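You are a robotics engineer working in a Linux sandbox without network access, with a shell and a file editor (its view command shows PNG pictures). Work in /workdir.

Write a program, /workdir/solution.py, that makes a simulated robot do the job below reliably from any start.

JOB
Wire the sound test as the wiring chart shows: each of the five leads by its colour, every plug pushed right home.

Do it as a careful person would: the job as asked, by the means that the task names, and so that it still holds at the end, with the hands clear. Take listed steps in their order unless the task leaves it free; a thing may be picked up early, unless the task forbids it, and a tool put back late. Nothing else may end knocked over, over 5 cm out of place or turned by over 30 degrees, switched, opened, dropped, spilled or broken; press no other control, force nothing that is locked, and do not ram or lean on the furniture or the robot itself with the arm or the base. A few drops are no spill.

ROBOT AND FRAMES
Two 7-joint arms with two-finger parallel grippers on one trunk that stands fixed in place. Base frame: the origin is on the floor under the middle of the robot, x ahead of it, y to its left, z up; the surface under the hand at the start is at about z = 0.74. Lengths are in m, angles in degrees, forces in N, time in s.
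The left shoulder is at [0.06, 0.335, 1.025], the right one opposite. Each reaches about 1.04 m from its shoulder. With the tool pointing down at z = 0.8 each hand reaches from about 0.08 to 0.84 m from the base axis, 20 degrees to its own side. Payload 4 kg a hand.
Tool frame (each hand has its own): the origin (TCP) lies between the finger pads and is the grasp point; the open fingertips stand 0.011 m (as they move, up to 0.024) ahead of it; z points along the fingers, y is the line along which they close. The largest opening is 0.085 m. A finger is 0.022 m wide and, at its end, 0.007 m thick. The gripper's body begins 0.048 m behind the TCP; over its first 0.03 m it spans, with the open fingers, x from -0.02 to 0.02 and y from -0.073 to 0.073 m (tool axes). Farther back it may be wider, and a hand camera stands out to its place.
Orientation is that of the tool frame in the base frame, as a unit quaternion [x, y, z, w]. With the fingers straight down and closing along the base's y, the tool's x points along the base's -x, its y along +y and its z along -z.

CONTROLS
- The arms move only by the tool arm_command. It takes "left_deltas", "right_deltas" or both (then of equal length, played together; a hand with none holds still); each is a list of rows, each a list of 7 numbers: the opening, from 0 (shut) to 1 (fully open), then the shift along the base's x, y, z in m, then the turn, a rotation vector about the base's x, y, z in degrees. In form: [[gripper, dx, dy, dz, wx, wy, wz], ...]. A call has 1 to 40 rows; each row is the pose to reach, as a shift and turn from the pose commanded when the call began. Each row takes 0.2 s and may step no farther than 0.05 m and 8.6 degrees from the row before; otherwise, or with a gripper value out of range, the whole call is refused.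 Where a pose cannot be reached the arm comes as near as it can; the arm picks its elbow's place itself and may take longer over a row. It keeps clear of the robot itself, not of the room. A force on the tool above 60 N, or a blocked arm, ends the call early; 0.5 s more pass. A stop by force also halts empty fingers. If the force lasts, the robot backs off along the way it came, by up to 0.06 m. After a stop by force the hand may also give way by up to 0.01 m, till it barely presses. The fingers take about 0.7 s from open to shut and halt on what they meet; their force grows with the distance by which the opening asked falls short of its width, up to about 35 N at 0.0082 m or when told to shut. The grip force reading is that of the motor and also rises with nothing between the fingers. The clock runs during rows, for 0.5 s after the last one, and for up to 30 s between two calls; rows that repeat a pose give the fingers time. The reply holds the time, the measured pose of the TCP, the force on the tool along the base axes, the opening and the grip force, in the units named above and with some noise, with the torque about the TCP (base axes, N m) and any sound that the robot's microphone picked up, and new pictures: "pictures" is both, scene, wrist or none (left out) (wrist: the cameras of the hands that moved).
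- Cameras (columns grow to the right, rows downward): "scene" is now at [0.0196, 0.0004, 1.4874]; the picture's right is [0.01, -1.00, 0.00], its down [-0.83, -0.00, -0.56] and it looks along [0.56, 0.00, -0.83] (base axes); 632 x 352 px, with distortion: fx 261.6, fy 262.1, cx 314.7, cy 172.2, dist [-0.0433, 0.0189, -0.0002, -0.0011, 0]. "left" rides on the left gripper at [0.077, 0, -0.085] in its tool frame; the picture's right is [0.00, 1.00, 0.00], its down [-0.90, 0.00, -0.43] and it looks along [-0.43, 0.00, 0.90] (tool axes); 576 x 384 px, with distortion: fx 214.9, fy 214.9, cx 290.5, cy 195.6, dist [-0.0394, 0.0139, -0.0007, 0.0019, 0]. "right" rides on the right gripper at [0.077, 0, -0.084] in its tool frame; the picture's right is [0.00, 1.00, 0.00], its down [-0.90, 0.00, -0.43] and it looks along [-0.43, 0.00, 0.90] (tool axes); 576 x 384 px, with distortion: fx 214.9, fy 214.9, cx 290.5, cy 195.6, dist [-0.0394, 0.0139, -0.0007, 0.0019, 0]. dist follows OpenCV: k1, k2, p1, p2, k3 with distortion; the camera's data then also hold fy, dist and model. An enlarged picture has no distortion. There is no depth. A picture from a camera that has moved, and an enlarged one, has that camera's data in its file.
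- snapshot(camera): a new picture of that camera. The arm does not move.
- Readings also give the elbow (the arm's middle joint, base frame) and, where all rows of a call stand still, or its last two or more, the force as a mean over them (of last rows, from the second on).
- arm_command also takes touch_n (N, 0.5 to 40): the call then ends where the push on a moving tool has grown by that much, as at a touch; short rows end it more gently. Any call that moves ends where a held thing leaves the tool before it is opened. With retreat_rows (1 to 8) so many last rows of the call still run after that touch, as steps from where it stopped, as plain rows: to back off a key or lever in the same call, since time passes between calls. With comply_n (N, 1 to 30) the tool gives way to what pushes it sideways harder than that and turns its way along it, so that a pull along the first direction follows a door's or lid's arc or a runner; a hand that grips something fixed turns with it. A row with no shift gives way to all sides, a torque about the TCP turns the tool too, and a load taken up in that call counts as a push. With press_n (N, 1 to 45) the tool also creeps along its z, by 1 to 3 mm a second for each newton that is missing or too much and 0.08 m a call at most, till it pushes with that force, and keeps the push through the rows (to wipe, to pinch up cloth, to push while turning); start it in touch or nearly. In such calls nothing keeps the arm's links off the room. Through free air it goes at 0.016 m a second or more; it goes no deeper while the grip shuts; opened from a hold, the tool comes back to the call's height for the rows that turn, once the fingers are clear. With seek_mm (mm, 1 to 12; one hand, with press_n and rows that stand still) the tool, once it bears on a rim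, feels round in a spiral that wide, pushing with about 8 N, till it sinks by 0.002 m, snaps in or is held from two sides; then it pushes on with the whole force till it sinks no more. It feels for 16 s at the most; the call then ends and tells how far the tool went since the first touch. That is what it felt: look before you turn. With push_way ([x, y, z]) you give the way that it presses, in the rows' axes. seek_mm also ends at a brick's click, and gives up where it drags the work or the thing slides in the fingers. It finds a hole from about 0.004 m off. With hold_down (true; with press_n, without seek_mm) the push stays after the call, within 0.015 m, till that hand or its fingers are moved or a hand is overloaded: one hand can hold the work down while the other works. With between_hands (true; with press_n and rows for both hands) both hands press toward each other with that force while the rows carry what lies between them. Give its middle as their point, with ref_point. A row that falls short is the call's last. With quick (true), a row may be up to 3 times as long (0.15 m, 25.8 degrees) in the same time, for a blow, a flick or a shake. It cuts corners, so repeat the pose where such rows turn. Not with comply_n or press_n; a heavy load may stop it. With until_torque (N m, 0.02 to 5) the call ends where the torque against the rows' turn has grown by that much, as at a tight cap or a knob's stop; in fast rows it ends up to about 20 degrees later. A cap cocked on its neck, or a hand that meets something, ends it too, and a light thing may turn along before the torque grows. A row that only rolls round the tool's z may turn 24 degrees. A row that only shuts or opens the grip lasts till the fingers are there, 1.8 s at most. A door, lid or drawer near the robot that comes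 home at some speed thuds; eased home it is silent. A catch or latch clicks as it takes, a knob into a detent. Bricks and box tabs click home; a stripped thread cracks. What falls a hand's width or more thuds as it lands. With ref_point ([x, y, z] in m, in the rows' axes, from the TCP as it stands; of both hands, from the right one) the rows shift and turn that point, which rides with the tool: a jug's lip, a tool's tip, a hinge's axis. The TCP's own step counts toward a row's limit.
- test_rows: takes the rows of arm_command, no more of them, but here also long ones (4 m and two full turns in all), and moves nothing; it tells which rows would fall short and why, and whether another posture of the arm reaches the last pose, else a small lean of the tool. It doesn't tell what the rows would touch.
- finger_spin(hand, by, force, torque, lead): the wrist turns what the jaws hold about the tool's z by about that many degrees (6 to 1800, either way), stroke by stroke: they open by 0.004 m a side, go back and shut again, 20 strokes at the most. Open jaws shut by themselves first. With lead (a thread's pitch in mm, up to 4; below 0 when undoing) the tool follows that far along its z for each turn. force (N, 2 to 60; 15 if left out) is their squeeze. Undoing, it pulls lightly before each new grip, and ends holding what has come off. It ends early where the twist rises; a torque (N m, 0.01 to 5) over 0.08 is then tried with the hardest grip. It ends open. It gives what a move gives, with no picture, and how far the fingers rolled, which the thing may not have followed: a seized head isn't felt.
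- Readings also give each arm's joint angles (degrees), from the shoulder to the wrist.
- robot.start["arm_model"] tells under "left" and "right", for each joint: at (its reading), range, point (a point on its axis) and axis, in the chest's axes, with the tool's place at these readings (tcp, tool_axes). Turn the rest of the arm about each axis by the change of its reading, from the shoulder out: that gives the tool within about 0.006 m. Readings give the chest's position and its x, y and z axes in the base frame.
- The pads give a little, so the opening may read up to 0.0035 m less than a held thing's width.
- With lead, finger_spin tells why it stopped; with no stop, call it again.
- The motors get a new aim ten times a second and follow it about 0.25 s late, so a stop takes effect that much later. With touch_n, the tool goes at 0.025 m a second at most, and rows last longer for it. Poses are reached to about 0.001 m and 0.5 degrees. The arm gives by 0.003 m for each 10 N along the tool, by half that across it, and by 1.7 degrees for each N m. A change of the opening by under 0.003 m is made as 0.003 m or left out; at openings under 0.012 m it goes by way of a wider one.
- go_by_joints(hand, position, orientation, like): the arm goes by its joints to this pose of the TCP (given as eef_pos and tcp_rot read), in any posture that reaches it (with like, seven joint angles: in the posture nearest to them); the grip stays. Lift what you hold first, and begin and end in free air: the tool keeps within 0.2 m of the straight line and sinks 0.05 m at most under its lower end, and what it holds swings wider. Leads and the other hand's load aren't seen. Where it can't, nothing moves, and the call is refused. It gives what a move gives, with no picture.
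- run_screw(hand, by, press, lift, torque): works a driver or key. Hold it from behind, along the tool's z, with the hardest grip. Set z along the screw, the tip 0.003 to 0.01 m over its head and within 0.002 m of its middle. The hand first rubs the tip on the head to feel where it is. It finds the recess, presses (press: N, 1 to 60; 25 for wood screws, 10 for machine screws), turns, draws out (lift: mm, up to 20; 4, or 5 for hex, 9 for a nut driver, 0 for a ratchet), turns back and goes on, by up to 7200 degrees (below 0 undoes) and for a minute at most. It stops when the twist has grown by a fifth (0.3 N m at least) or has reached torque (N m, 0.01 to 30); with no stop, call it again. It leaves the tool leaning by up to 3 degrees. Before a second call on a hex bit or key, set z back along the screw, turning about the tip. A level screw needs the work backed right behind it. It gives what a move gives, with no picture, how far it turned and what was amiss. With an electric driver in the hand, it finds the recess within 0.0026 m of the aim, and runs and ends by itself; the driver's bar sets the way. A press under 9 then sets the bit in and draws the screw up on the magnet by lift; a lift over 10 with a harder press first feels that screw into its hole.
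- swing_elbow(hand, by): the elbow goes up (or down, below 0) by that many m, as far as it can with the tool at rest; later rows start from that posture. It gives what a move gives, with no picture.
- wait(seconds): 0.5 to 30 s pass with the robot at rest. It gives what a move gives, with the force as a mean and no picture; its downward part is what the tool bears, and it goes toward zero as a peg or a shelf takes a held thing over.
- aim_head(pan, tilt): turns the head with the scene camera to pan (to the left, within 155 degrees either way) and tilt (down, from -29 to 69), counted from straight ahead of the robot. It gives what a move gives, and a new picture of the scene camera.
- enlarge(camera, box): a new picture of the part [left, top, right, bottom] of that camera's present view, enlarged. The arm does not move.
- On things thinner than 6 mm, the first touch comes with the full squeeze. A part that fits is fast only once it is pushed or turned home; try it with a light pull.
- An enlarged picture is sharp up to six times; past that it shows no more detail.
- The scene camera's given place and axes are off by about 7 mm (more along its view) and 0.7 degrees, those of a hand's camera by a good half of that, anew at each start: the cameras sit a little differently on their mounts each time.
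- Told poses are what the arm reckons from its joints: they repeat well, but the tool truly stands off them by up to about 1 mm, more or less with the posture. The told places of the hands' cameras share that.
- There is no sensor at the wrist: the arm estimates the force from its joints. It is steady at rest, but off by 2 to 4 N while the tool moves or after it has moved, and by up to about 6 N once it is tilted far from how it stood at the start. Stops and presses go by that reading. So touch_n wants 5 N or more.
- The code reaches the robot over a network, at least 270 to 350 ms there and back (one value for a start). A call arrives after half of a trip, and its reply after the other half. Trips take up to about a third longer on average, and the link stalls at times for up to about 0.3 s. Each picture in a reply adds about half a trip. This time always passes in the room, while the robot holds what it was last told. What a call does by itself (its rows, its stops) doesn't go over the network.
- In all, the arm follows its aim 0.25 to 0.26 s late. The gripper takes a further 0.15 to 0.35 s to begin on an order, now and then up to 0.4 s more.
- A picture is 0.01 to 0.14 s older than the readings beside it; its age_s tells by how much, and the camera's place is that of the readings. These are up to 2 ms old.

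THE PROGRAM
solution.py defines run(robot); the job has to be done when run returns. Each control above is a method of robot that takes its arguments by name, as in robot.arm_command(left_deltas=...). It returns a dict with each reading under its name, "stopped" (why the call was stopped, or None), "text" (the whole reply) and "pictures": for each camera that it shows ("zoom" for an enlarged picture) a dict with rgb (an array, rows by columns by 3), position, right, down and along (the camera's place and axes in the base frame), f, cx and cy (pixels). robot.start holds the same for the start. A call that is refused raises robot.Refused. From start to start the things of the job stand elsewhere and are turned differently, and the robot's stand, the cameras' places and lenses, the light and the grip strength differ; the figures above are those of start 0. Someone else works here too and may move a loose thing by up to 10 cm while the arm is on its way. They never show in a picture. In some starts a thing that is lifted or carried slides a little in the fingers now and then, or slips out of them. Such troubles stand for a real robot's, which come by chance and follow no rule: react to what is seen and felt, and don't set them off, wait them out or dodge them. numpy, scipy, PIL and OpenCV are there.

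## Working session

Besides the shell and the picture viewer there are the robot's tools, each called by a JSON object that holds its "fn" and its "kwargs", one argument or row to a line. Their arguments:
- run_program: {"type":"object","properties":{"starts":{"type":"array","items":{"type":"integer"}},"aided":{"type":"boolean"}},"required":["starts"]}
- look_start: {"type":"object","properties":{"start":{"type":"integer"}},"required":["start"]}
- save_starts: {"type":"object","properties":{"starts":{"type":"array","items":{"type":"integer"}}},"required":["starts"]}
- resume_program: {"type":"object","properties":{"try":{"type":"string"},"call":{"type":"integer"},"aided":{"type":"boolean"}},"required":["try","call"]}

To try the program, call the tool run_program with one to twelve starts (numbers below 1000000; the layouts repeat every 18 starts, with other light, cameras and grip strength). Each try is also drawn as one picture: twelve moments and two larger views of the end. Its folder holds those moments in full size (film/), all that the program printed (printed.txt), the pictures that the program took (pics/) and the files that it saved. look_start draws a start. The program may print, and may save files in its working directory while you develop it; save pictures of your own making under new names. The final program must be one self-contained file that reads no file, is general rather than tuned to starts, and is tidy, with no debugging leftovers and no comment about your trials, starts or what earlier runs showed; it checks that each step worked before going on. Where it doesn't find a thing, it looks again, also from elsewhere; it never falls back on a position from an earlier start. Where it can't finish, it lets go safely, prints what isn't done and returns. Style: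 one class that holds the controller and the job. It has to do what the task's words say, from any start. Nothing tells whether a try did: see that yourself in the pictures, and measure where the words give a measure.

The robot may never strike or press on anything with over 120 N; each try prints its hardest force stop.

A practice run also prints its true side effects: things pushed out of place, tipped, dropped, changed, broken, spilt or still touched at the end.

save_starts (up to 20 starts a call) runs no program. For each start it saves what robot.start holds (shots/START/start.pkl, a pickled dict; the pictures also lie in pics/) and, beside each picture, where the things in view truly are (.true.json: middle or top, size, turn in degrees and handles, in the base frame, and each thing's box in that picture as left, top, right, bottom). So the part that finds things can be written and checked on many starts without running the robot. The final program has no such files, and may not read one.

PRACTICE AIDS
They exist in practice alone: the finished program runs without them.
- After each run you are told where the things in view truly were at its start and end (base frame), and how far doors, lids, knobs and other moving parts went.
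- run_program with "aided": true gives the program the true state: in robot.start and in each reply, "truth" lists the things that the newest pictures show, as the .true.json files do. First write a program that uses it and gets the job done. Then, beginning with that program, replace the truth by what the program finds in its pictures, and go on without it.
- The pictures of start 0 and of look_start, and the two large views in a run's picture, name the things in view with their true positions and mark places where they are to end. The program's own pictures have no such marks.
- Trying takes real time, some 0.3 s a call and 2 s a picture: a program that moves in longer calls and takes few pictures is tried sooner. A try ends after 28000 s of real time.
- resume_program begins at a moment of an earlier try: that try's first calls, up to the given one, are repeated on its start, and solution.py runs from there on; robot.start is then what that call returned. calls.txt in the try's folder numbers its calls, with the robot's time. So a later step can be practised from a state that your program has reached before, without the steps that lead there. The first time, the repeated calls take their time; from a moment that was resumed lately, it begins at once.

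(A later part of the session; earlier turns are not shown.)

```bash
cd /workdir; python3 sumlog.py runs/022_start48 runs/022_start41 runs/022_start45 | cut -c1-250; grep -h "go_by_joints" runs/022_*/log.txt | sed 's/{.*}//' | cut -c1-200 | head -40; grep -c "out of reach" runs/022_*/log.txt
```

```text
== runs/022_start48
1:green9 ok | 2:red3 ok | 3:yellow4 stage[0.065-0.06] | 5:blue6 ok | 6:red0 stage[0.0950.175] | 8:black2 FIT 0.97 [ 6.  -1.4 -0.2] FIT 0.89 [ 5.9 -1.4 -0.6] HOLD True match 0.88 slid [ 2.2  1.  -2.2] tilt 5.4 [-3.4  1.  24.9] true-est [-2.8 -1.5  3.8
10:red0 HOLD True match 0.96 slid [ 0.4  0.8 -2. ] tilt 7.0 [-1.1  0.8 22.4] true-est [ 0.8 -1.6 -0. ] yaw -1.0 tilt 103 JAM5.8 HOLD True match 0.94 slid [0.  0.1 0.3] tilt 10.0 [-1.2  1.  22.1] true-est [ 0.4 -0.6  0.1] yaw 0.0 tilt 107 ok[3.8, 0.2,
12:black1 ok | 14:blue5 stage[0.0650.05] | 15:yellow4 ok MISSING 1
18:green7 ok MISSING 1
21:blue5 PICK ok shift=-36 yaw=28 seats=False tips=1.5 spare=44.0 room=43.7 TOW PINNED
== runs/022_start41
1:red3 ok | 2:blue5 ok | 3:yellow4 ok | 4:blue6 ok | 5:green9 PICK ok shift=28 yaw=-76 seats=False tips=1.5 spare=14.6 room=41.0  DRAW [-28. -28.   0.] gap 0.0132
6:green7 stage[0.065-0.22] | 7:green9 ok | 8:yellow8 ok | 9:green7 PICK ok shift=-6 yaw=-29 offset=-0.9 tips=4.8 spare=2.1 room=13.8 PINNED ok | 10:red0 ok | 11:black1 ok | 12:black2 PICK ok shift=-159 yaw=7 seats=False tips=1.5 spare=43.8 room=1.4 T
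13:black2 PICK ok shift=-159 yaw=6 seats=False tips=1.5 spare=43.6 room=2.3 TOW PINNED #196 touch
14:black2 PICK ok shift=-159 yaw=7 seats=False tips=1.5 spare=43.7 room=3.7 TOW PINNED #206 touch
15:black2 PICK ok shift=-159 yaw=9 seats=False tips=1.5 spare=43.5 room=6.7 TOW PINNED WIRED CHANGED {0, 1, 3, 4, 5, 6, 7, 8, 9} {0, 3, 4, 5, 6, 7, 8, 9}
16:black1 PICK ok shift=-28 yaw=12 seats=False entry=-10.0 spare=3.8 room=-9.4 PINNED DRAW [-20.  35.   0.] gap 0.0 #232 gap 0.0 J[-39, 75, -80, 107, 88, 74, 99] ['the held thing left the tool WIRED CHANGED {0, 1, 3, 4, 5, 6, 7, 8, 9} {0, 3, 4, 5, 6,
17:black1 PICK ok shift=-161 yaw=-3 seats=False tips=1.5 spare=43.5 room=4.0 TOW PINNED WIRED CHANGED {0, 1, 3, 4, 5, 6, 7, 8, 9} {0, 3, 4, 5, 6, 7, 8, 9}
18:black2 HOLD True match 0.91 slid [3.2 0.5 0.7] tilt -2.4 [-0.5  0.6 22.3] true-est [-2.5 -1.1  2.2] yaw 0.0 tilt 85 JAM14.6 rock0F rock3F rock3T ok[3.1, -0.1, -4.0] WIRED CHANGED {0, 1, 2, 3, 4, 5, 6, 7, 8, 9} {0, 2, 3, 4, 5, 6, 7, 8, 9}
19:black1 PICK ok shift=-48 yaw=7 seats=False tips=1.5 spare=43.8 room=-1.3 TOW PINNED WIRED CHANGED {0, 1, 2, 3, 4, 5, 6, 7, 8, 9} {0, 2, 3, 4, 5, 6, 7, 8, 9}
20:black1 PICK ok shift=2 yaw=34 offset=2.0 entry=6.0 spare=41.0 room=-9.9  ok | firm 0.4 0.4 0.4 0.1 0.0 0.2 0.1 0.1 0.2 0.2
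== runs/022_start45
1:red3 ok | 2:green9 ok | 3:blue5 ok | 4:yellow4 ok | 5:black2 stage[0.110.28] PICK ok shift=-2 yaw=-20 offset=-2.0 entry=-20.0 spare=27.9 room=-4.0 
6:black1 PICK ok shift=2 yaw=2 offset=2.0 entry=6.0 spare=7.8 room=-7.2  JAM17.8 rock0F rock3T ok | 7:black2 stage[0.0950.275] | 8:red0 ok | 9:black2 ok | 10:blue6 ok | 11:yellow8 ok | 12:green7 PICK ok shift=-28 yaw=42 seats=False tips=1.5 spare=39.
13:green7 PICK ok shift=-20 yaw=42 seats=False tips=1.5 spare=38.7 room=38.7 PINNED DRAW [-40.  -0.   0.] gap 0.0136
14:green7 PICK ok shift=-12 yaw=42 seats=False tips=1.5 spare=35.3 room=35.3  DRAW [-20. -35.   0.] gap 0.0136
15:green7 ok | firm 0.2 0.2 0.4 0.3 0.3 0.1 0.1 0.3 0.2 0.4
    #1 go_by_joints  t=10.4 p[0.3598, 0.3999, 0.9999] F[1.2, -0.6, -0.7] gap 0.0852 J[-79, 29, -93, 111, 30, 73, 156] 
    #2 go_by_joints  t=15.8 p[0.3595, -0.3997, 0.9997] F[0.8, 1.9, -0.8] gap 0.0852 J[-79, 29, -93, 110, 30, 74, 156] 
    #1 go_by_joints  t=2.4 p[0.3602, 0.3999, 1.0] F[0.3, -1.4, 1.3] gap 0.0852 J[-79, 29, -93, 111, 30, 74, 156] 
    #2 go_by_joints  t=6.7 p[0.3599, -0.4001, 1.0003] F[1.3, -1.9, -1.1] gap 0.0852 J[-79, 29, -93, 110, 30, 74, 156] 
    #1 go_by_joints  t=3.3 p[0.3594, 0.3996, 0.9998] F[1.5, 1.6, 0.0] gap 0.0851 J[-79, 29, -93, 111, 31, 74, 156] 
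    #2 go_by_joints  t=7.4 p[0.3602, -0.4001, 0.9998] F[-0.6, -0.1, 0.4] gap 0.0851 J[-79, 29, -93, 110, 30, 74, 156] 
    #1 go_by_joints  t=4.3 p[0.3597, 0.3999, 0.9998] F[0.6, -1.0, 1.4] gap 0.0852 J[-79, 29, -93, 110, 31, 74, 156] 
    #2 go_by_joints  t=7.7 p[0.3601, -0.3999, 1.0002] F[-0.3, 0.5, 1.2] gap 0.0852 J[-79, 29, -93, 111, 30, 74, 156] 
    #1 go_by_joints  t=3.7 p[0.3599, 0.4005, 1.0003] F[0.5, -1.1, -0.2] gap 0.0851 J[-79, 29, -93, 111, 30, 74, 156] 
    #2 go_by_joints  t=7.8 p[0.3602, -0.4001, 1.0] F[0.1, 0.4, 0.2] gap 0.0851 J[-79, 29, -93, 110, 30, 74, 156] 
    #1 go_by_joints  t=4.5 p[0.3597, 0.3997, 0.9997] F[-1.0, -1.3, -0.5] gap 0.0851 J[-79, 29, -93, 111, 31, 74, 156] 
    #2 go_by_joints  t=7.3 p[0.3599, -0.3994, 0.9999] F[2.3, 1.3, 0.1] gap 0.0851 J[-79, 29, -93, 111, 30, 74, 156] 
    #1 go_by_joints  t=3.9 p[0.3601, 0.4001, 1.0001] F[-1.4, 0.5, 1.0] gap 0.0851 J[-79, 29, -93, 110, 30, 74, 156] 
    #2 go_by_joints  t=9.2 p[0.3603, -0.3997, 0.9997] F[0.7, 1.0, 0.2] gap 0.0851 J[-79, 29, -93, 111, 30, 74, 156] 
    #1 go_by_joints  t=3.1 p[0.36, 0.4002, 0.9999] F[2.0, -0.6, -0.1] gap 0.0851 J[-79, 29, -93, 110, 31, 74, 156] 
    #2 go_by_joints  t=8.0 p[0.3596, -0.3997, 1.0] F[-1.7, 1.1, -1.3] gap 0.0851 J[-79, 29, -93, 111, 31, 74, 156] 
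    #1 go_by_joints  t=3.6 p[0.3598, 0.4003, 1.0001] F[2.9, -1.2, -0.4] gap 0.0852 J[-79, 29, -93, 110, 30, 74, 156] 
    #2 go_by_joints  t=8.0 p[0.3598, -0.4, 0.9997] F[0.6, -0.4, 1.1] gap 0.0852 J[-79, 29, -93, 111, 31, 74, 156] 
    #1 go_by_joints  t=4.0 p[0.36, 0.3997, 0.9999] F[1.1, -0.1, 0.3] gap 0.0852 J[-79, 29, -93, 110, 30, 74, 156] 
    #2 go_by_joints  t=8.7 p[0.3599, -0.3996, 1.0002] F[1.6, 0.7, -1.3] gap 0.0852 J[-79, 29, -93, 110, 30, 74, 156] 
    #1 go_by_joints  t=3.9 p[0.3602, 0.3999, 1.0003] F[0.9, -0.2, -0.3] gap 0.0853 J[-79, 29, -93, 110, 31, 74, 156] 
    #2 go_by_joints  t=8.0 p[0.3599, -0.3997, 0.9999] F[2.3, -1.2, -0.3] gap 0.0853 J[-79, 29, -93, 110, 30, 74, 156] 
    #1 go_by_joints  t=4.2 p[0.3598, 0.4002, 0.9998] F[-3.1, -1.0, -1.0] gap 0.0851 J[-79, 29, -93, 111, 31, 74, 156] 
    #2 go_by_joints  t=8.9 p[0.3601, -0.4003, 0.9999] F[0.3, 0.7, 0.9] gap 0.0851 J[-79, 29, -93, 110, 30, 74, 156] 
runs/022_start38/log.txt:0
runs/022_start41/log.txt:0
runs/022_start43/log.txt:0
runs/022_start44/log.txt:0
runs/022_start45/log.txt:0
runs/022_start46/log.txt:0
runs/022_start47/log.txt:0
runs/022_start48/log.txt:0
runs/022_start49/log.txt:0
runs/022_start50/log.txt:0
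runs/022_start51/log.txt:0
runs/022_start52/log.txt:0
```

```bash
cd /workdir && grep -v "^    #" runs/022_start48/log.txt | cut -c1-260
```

```text
  loose: red0(116,132,8 0.90) red3(109,79,8 0.91) black1(109,281,16 0.92) black2(97,228,16 0.90) yellow4(64,-90,-4 0.88) yellow8(71,-144,-8 0.88) blue5(76,37,4 0.87) blue6(73,-16,4 0.89) green7(89,-228,-8 0.93) green9(95,-281,-8 0.92)
STEP 1 green 9 seat None
FIT green mid [ 0.4777 -0.251   0.749 ] moved [0.2 1.  2.5] rot [0.  3.4 3.1] match 0.97 true-est [ 0.3 -2.8 -2. ] yaw -5.0 tilt 90
PICK right ok shift=-2 yaw=-5 seats=True offset=-0.0 gap=26.0 entry=None tips=2.6 spare=26.7 room=41.0 
HOLD True match 0.97 slid [-0.1  1.2 -0.6] tilt -1.3 [-2.1  1.2 20.6] true-est [ 0.4 -2.1 -1.6] yaw 1.0 tilt 92
PRESS 22 0.0 seek True went [16.2  0.   1.7]
SEAT green 9 True off [0.6 0.  1.2]
  loose: red0(116,132,8 0.90) red3(109,79,8 0.91) black1(110,281,16 0.93) black2(98,227,12 0.91) yellow4(64,-90,-4 0.87) yellow8(71,-144,-8 0.88) blue5(76,37,4 0.89) blue6(73,-16,4 0.90) green7(89,-227,-8 0.92)
STEP 2 red 3 seat None
FIT red mid [0.4628 0.1076 0.7482] moved [ 0.2 -0.5  1.7] rot [-0.2  4.4 -0.2] match 0.97 true-est [ 0.2 -1.  -1.2] yaw 8.0 tilt 90
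PICK left ok shift=-2 yaw=8 seats=True offset=0.0 gap=26.0 entry=None tips=1.9 spare=23.3 room=41.0 
HOLD True match 0.89 slid [ 0.2  0.8 -1. ] tilt -1.1 [-2.   0.8 21.3] true-est [-0.2 -0.7 -0.5] yaw 0.0 tilt 92
PRESS 22 0.0 seek True went [18.4 -0.2  0.4]
SEAT red 3 True off [ 0.7 -0.1  0.7]
  loose: red0(116,132,8 0.90) black1(110,281,16 0.93) black2(98,227,12 0.93) yellow4(65,-90,-4 0.85) yellow8(71,-144,-8 0.87) blue5(75,39,8 0.51) blue6(73,-16,4 0.89) green7(89,-227,-8 0.91)
STEP 3 yellow 4 stage at [ 0.065 -0.06 ]
FIT yellow mid [ 0.5078 -0.0599  0.747 ] moved [0.8 1.1 0.5] rot [-2.8  1.1 -2. ] match 0.97 true-est [ 0.2 -2.9  0. ] yaw -6.0 tilt 90
PICK right ok shift=-2 yaw=-6 seats=True offset=-0.0 gap=26.0 entry=None tips=1.5 spare=29.8 room=133.0 
  loose: red0(117,133,12 0.84) black1(112,279,16 0.84) black2(102,227,16 0.75) yellow4(65,-60,0 0.76) yellow8(71,-144,-8 0.77) blue5(75,39,0 0.55) blue6(73,-16,4 0.82) green7(90,-227,-8 0.86)
STEP 5 blue 6 seat None
FIT blue mid [0.4985 0.0135 0.7484] moved [-0.3  0.5  1.9] rot [ 0.1  3.4 -0.3] match 0.97 true-est [ 1.5 -2.6 -1.4] yaw 3.0 tilt 90
PICK right ok shift=-2 yaw=4 seats=True offset=0.0 gap=26.0 entry=None tips=2.0 spare=18.8 room=41.0 
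HOLD True match 0.96 slid [ 0.6  1.6 -1.1] tilt 0.6 [-1.1  1.5 21.1] true-est [ 0.9 -2.9  0. ] yaw 1.0 tilt 92
PRESS 22 0.0 seek True went [17.2  0.9  2. ]
SEAT blue 6 True off [1.2 0.6 1.3]
  loose: red0(116,136,28 0.89) black1(110,281,16 0.92) black2(97,227,12 0.91) yellow4(65,-60,0 0.86) yellow8(70,-145,-8 0.51) blue5(76,38,4 0.67) green7(89,-227,-8 0.91)
STEP 6 red 0 stage at [0.095 0.175]
FIT red mid [0.4558 0.1644 0.748 ] moved [ 0.  -0.7  1.5] rot [-0.4  4.3 -0.2] match 0.97 true-est [ 0.6 -0.8 -1. ] yaw 28.0 tilt 90
PICK left ok shift=-2 yaw=28 seats=True offset=0.0 gap=26.0 entry=None tips=1.7 spare=41.0 room=41.0 
  loose: red0(96,176,4 0.86) black1(109,280,16 0.87) black2(102,227,16 0.80) yellow4(65,-59,4 0.66) yellow8(72,-144,-8 0.68) blue5(73,38,16 0.75) green7(90,-227,-8 0.86)
STEP 8 black 2 seat None
FIT black mid [0.4753 0.2563 0.7463] moved [ 6.  -1.4 -0.2] rot [-0.3  1.9 -3.5] match 0.97 true-est [-0.3 -0.9  0.7] yaw 12.0 tilt 90
FIT black mid [0.4753 0.2563 0.7459] moved [ 5.9 -1.4 -0.6] rot [-1.  -0.8 -3.8] match 0.89 true-est [-0.2 -0.9  1.1] yaw 12.0 tilt 90
PICK left ok shift=-2 yaw=12 seats=True offset=-0.0 gap=26.0 entry=None tips=1.5 spare=24.3 room=41.0 
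HOLD True match 0.88 slid [ 2.2  1.  -2.2] tilt 5.4 [-3.4  1.  24.9] true-est [-2.8 -1.5  3.8] yaw 0.0 tilt 92
PRESS 22 0.0 seek True went [21.7 -0.4  0.7]
SEAT black 2 True off [3.7 0.4 0.7]
  loose: red0(96,176,4 0.83) black1(108,281,24 0.81) yellow4(65,-59,4 0.65) yellow8(70,-144,-8 0.70) blue5(75,37,12 0.74) green7(89,-227,-8 0.86)
STEP 10 red 0 seat None
FIT red mid [0.4772 0.2048 0.7483] moved [ 1.8 -0.3  1.8] rot [-0.   4.3 -1.5] match 0.97 true-est [ 0.8 -0.9 -1.3] yaw 2.0 tilt 90
PICK left ok shift=-2 yaw=2 seats=True offset=0.0 gap=26.0 entry=None tips=2.0 spare=78.1 room=41.0 
HOLD True match 0.96 slid [ 0.4  0.8 -2. ] tilt 7.0 [-1.1  0.8 22.4] true-est [ 0.8 -1.6 -0. ] yaw -1.0 tilt 103
PRESS 22 0.0 seek False went [ 5.8 -0.8 -3.3]
HOLD True match 0.94 slid [0.  0.1 0.3] tilt 10.0 [-1.2  1.  22.1] true-est [ 0.4 -0.6  0.1] yaw 0.0 tilt 107
PRESS 27 0.0 seek True went [22.2 -0.1  2.2]
SEAT red 0 True off [3.8 0.2 2.6]
  loose: black1(107,282,32 0.84) yellow4(66,-59,4 0.65) yellow8(71,-144,-8 0.70) blue5(74,38,16 0.84) green7(90,-227,-8 0.88)
STEP 12 black 1 seat None
FIT black mid [0.4641 0.3109 0.7463] moved [-0.  -0.1 -0.2] rot [-0.2  2.9  0.8] match 0.97 true-est [-0.7 -0.5  0.7] yaw 33.0 tilt 90
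PICK left ok shift=-2 yaw=33 seats=True offset=-0.0 gap=26.0 entry=None tips=1.5 spare=41.0 room=41.0 
HOLD True match 0.81 slid [ 1.8  0.9 -0.4] tilt 2.4 [-3.2  0.9 22.5] true-est [-1.3 -0.6  1.5] yaw 0.0 tilt 92
PRESS 22 0.0 seek True went [20.6  0.6  1.6]
SEAT black 1 True off [2.8 0.2 1. ]
  loose: yellow4(66,-59,4 0.66) yellow8(71,-144,-8 0.70) blue5(74,38,16 0.82) green7(90,-227,-8 0.86)
STEP 14 blue 5 stage at [0.065 0.05 ]
FIT blue mid [0.4974 0.0666 0.7477] moved [-0.3 -0.4  1.2] rot [-0.3  4.5 -1. ] match 0.97 true-est [ 0.7 -1.1 -0.7] yaw 15.0 tilt 90
PICK left ok shift=-2 yaw=15 seats=True offset=-0.0 gap=26.0 entry=None tips=1.5 spare=41.0 room=41.0 
  loose: yellow4(65,-60,0 0.85) yellow8(76,-144,-8 0.00 HEMMED) blue5(64,50,16 0.67) green7(89,-227,-8 0.92)
STEP 15 yellow 4 seat None
FIT yellow mid [ 0.5073 -0.0313  0.7477] moved [ 0.4 -0.4  1.2] rot [-0.2  4.1 -0.1] match 0.97 true-est [-0.3 -0.7 -0.7] yaw 0.0 tilt 90
PICK left ok shift=-2 yaw=-0 seats=True offset=-0.0 gap=26.0 entry=None tips=1.5 spare=56.1 room=20.4 
HOLD True match 0.93 slid [ 0.8  1.2 -1.4] tilt 2.0 [-2.1  1.2 22.3] true-est [-0.2 -0.8  0. ] yaw 0.0 tilt 94
PRESS 22 0.0 seek True went [20.1  0.1  1.7]
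SEAT yellow 4 True off [ 3.5 -0.2  2.1]
  loose: blue5(57,55,34 0.00 HEMMED) green7(90,-227,-8 0.89)
MISSING 1
STEP 18 green 7 seat None
FIT green mid [ 0.4823 -0.197   0.749 ] moved [-0.1  1.   2.5] rot [-0.4  3.4  2.3] match 0.97 true-est [ 0.7 -2.8 -2. ] yaw -6.0 tilt 90
PICK right ok shift=-2 yaw=-6 seats=True offset=0.0 gap=26.0 entry=None tips=2.6 spare=41.0 room=41.0 
HOLD True match 0.96 slid [ 0.   1.3 -0.3] tilt -1.3 [-1.4  1.3 20.6] true-est [ 1.5 -2.4 -1.5] yaw 0.0 tilt 92
PRESS 22 0.0 seek True went [15.8  0.3  1.8]
SEAT green 7 True off [0.5 0.2 2. ]
  loose: blue5(56,56,33 0.00 HEMMED)
MISSING 1
STEP 21 blue 5 seat None
PICK left ok shift=-36 yaw=28 seats=False offset=-0.2 gap=20.3 entry=None tips=1.5 spare=44.0 room=43.7 TOW [-44. -23.   0.] PINNED
```

View /workdir/runs/022_start48/film.png

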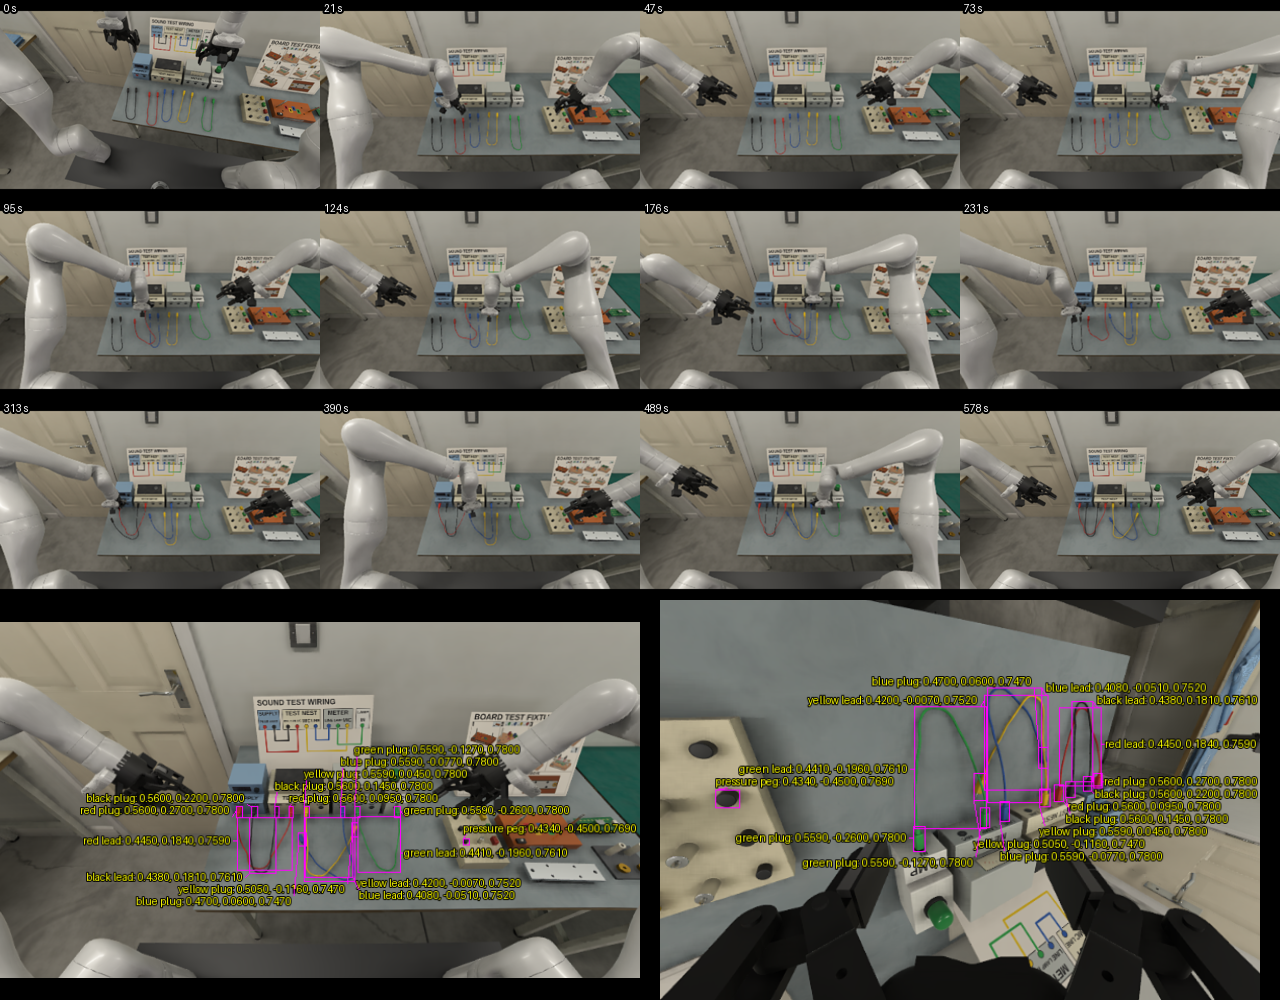

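```bash
cd /workdir && cat t_sv.py; cat t_job.py; cat t_dbg.py; ls runs/022_start48/survey*
```

```text
exec(open('src/a_head.py').read())
import pickle,glob,json,time,sys
np.set_printoptions(precision=1,suppress=True,linewidth=200)
def bench(row,out,left,h=0): return grid(np.array([row[0],row[1],BENCH+h]),-heading(row[2]),heading(row[2]+90),out,left)
def maps(row,views):
    g=bench(row,np.arange(0.04, 0.26, 0.01), np.arange(-0.35, 0.28, 0.01)).reshape(-1,3)
    return [add_colour_maps(v,g) for v in views]
def mosaic(ims,cols):
    H=max(i.shape[0] for i in ims);W=max(i.shape[1] for i in ims)
    M=np.zeros(((len(ims)+cols-1)//cols*H,cols*W,3),np.uint8)
    for k,i in enumerate(ims): M[k//cols*H:k//cols*H+i.shape[0],k%cols*W:k%cols*W+i.shape[1]]=i
    return M
if __name__=='__main__':
    ims=[]
    for d in sys.argv[1:]:
        row,mount,sockets,views=pickle.load(open(d,'rb'))[:4]
        ims+=[views[0].rgb[...,::-1]]+[v.rgb[::-1,::-1,::-1] for v in views[1:]]
        print([ (v.rgb.shape,v.focal[0]) for v in views])
    cv2.imwrite('tmp/m.png',mosaic(ims,3))
exec(open('t_sv.py').read().split("if __name__")[0]); exec(open('src/b_job.py').read())
log=print
def gtext(g): return ' '.join(f'{k}={v if v is None or k in ("seats", "yaw") else round(float(v) * 1000, 1)}' for k, v in vars(g).items() if k not in ('place', 'tow', 'merit')) + ('' if g.tow is None else f' TOW {np.round(g.tow * 1000)}')
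def load(f):
    S=pickle.load(open(f,'rb')); j=SoundTest.__new__(SoundTest); j.row,j.mount,j.sockets=S[:3]; j.pushed_home=set(S[4]); j.chart=S[5]
    j.moves,j.failures=[0]*10,[0]*10; V=maps(j.row,S[3]); j.overlook=lambda *a:V; j.views=V
    return j
def section(j,p,name):
    im=np.zeros((560,330,3),np.uint8)
    for pts,col in ((p.cords,(0,200,255)),(p.solids,(255,120,120))):
        L=(pts-p.middle)@turn('z',p.yaw)*1000
        for (x,y,z) in sorted(L.tolist(),key=lambda t:t[2]):
            if abs(y)<41 and abs(x)<42:
                cv2.circle(im,(int(165-y*4),int(170-x*4)),2,(np.array(col,float)*min(1,.5+z/60)).tolist(),-1)
                if abs(x+z*.18+2)<13: cv2.circle(im,(int(165-y*4),int(530-z*4)),2,col,-1)
    cv2.rectangle(im,(165-26,170-60),(165+26,170+60),(255,255,255)); cv2.rectangle(im,(165-26,530-26),(165+26,530+26),(255,255,255))
    cv2.putText(im,name,(4,14),0,.45,(255,255,255)); return im
if __name__=='__main__':
    ims=[]
    for a in sys.argv[1:]:
        f,*s=a.split(':'); j=load(f); t0=time.time(); P=j.survey()
        if P: q,spot=choose_step(P,j.cords); print(f[5:],len(P),len(j.wired),'->',q.colour,q.socket,spot,'%.1fs'%(time.time()-t0))
        for p in P:
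            if str(p.socket) in s or p.grasp.entry is not None or not p.grasp.seats:
                ims.append(section(j,p,f[5:].replace('survey','').replace('.pkl','')+f' {p.colour}{p.socket}')); print('   ',p.colour,p.socket,'%.2f'%p.likeness,p.places[1]*1000,p.yaw,'shift %.0f'%((p.grasp.place-p.middle)@heading(p.yaw)*1000),gtext(p.grasp),is_pinned(p))
    if ims: cv2.imwrite('tmp/m.png',mosaic(ims,5))
exec(open('t_job.py').read().split("if __name__=='__main__':\n    ims=[]\n    for a")[0])
for f in sys.argv[1:]:
    j=load(f); V=j.views
    area=j.on_bench(np.arange(0.008,.27,.001),np.arange(-.42,.32,.001))
    cloud,colours=carve(V,(area[::2,::2]+h*UP for h in np.arange(.002,.058,.002)))
    print(f,[int((colours==k).sum()) for k in range(5)])
    for k,c in enumerate(COLOURS):
        pts=area+HALF_WIDTH*UP; im=filled(V,pts)[k]; fo=search_plugs(im,pts,2)
        print('  ',c,[(round(l,2),(j.in_panel(m)*1000).round().tolist(),y,len(trace_cord(cloud[colours==k],m-.02*heading(y),-heading(y)))) for l,m,y in fo])
pts=area+HALF_WIDTH*UP
ims=[np.uint8(255*np.max([sample(v,v.maps[c],pts) for c in COLOURS],0)) for v in V]
cv2.imwrite('tmp/m.png',cv2.resize(np.dstack(ims)[:,::-1],None,fx=1.6,fy=1.6))
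runs/022_start48/survey1.pkl
runs/022_start48/survey10.pkl
runs/022_start48/survey11.pkl
runs/022_start48/survey12.pkl
runs/022_start48/survey13.pkl
runs/022_start48/survey14.pkl
runs/022_start48/survey15.pkl
runs/022_start48/survey16.pkl
runs/022_start48/survey17.pkl
runs/022_start48/survey18.pkl
runs/022_start48/survey19.pkl
runs/022_start48/survey2.pkl
runs/022_start48/survey20.pkl
runs/022_start48/survey21.pkl
runs/022_start48/survey22.pkl
runs/022_start48/survey23.pkl
runs/022_start48/survey24.pkl
runs/022_start48/survey3.pkl
runs/022_start48/survey4.pkl
runs/022_start48/survey5.pkl
runs/022_start48/survey6.pkl
runs/022_start48/survey7.pkl
runs/022_start48/survey8.pkl
runs/022_start48/survey9.pkl
```

```bash
cd /workdir && python3 t_sv.py runs/022_start48/survey{1,16,22}.pkl; cp tmp/m.png tmp/m1.png; python3 t_dbg.py runs/022_start48/survey16.pkl; python3 -c "
import cv2; print(cv2.imread('/workdir/tmp/m1.png').shape)"
```

```text
[((351, 632, 3), np.float64(634.5)), ((384, 576, 3), np.float64(389.6)), ((384, 576, 3), np.float64(338.2))]
[((351, 632, 3), np.float64(634.5)), ((384, 576, 3), np.float64(399.4)), ((384, 576, 3), np.float64(338.2))]
[((351, 632, 3), np.float64(634.5)), ((384, 576, 3), np.float64(399.4)), ((384, 576, 3), np.float64(338.2))]
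runs/022_start48/survey16.pkl [2731, 2932, 1706, 1680, 2197]
   red []
   black []
   yellow []
   blue []
   green [(0.92, [89.0, -228.0], -8.0, 41)]
(1152, 1896, 3)
```

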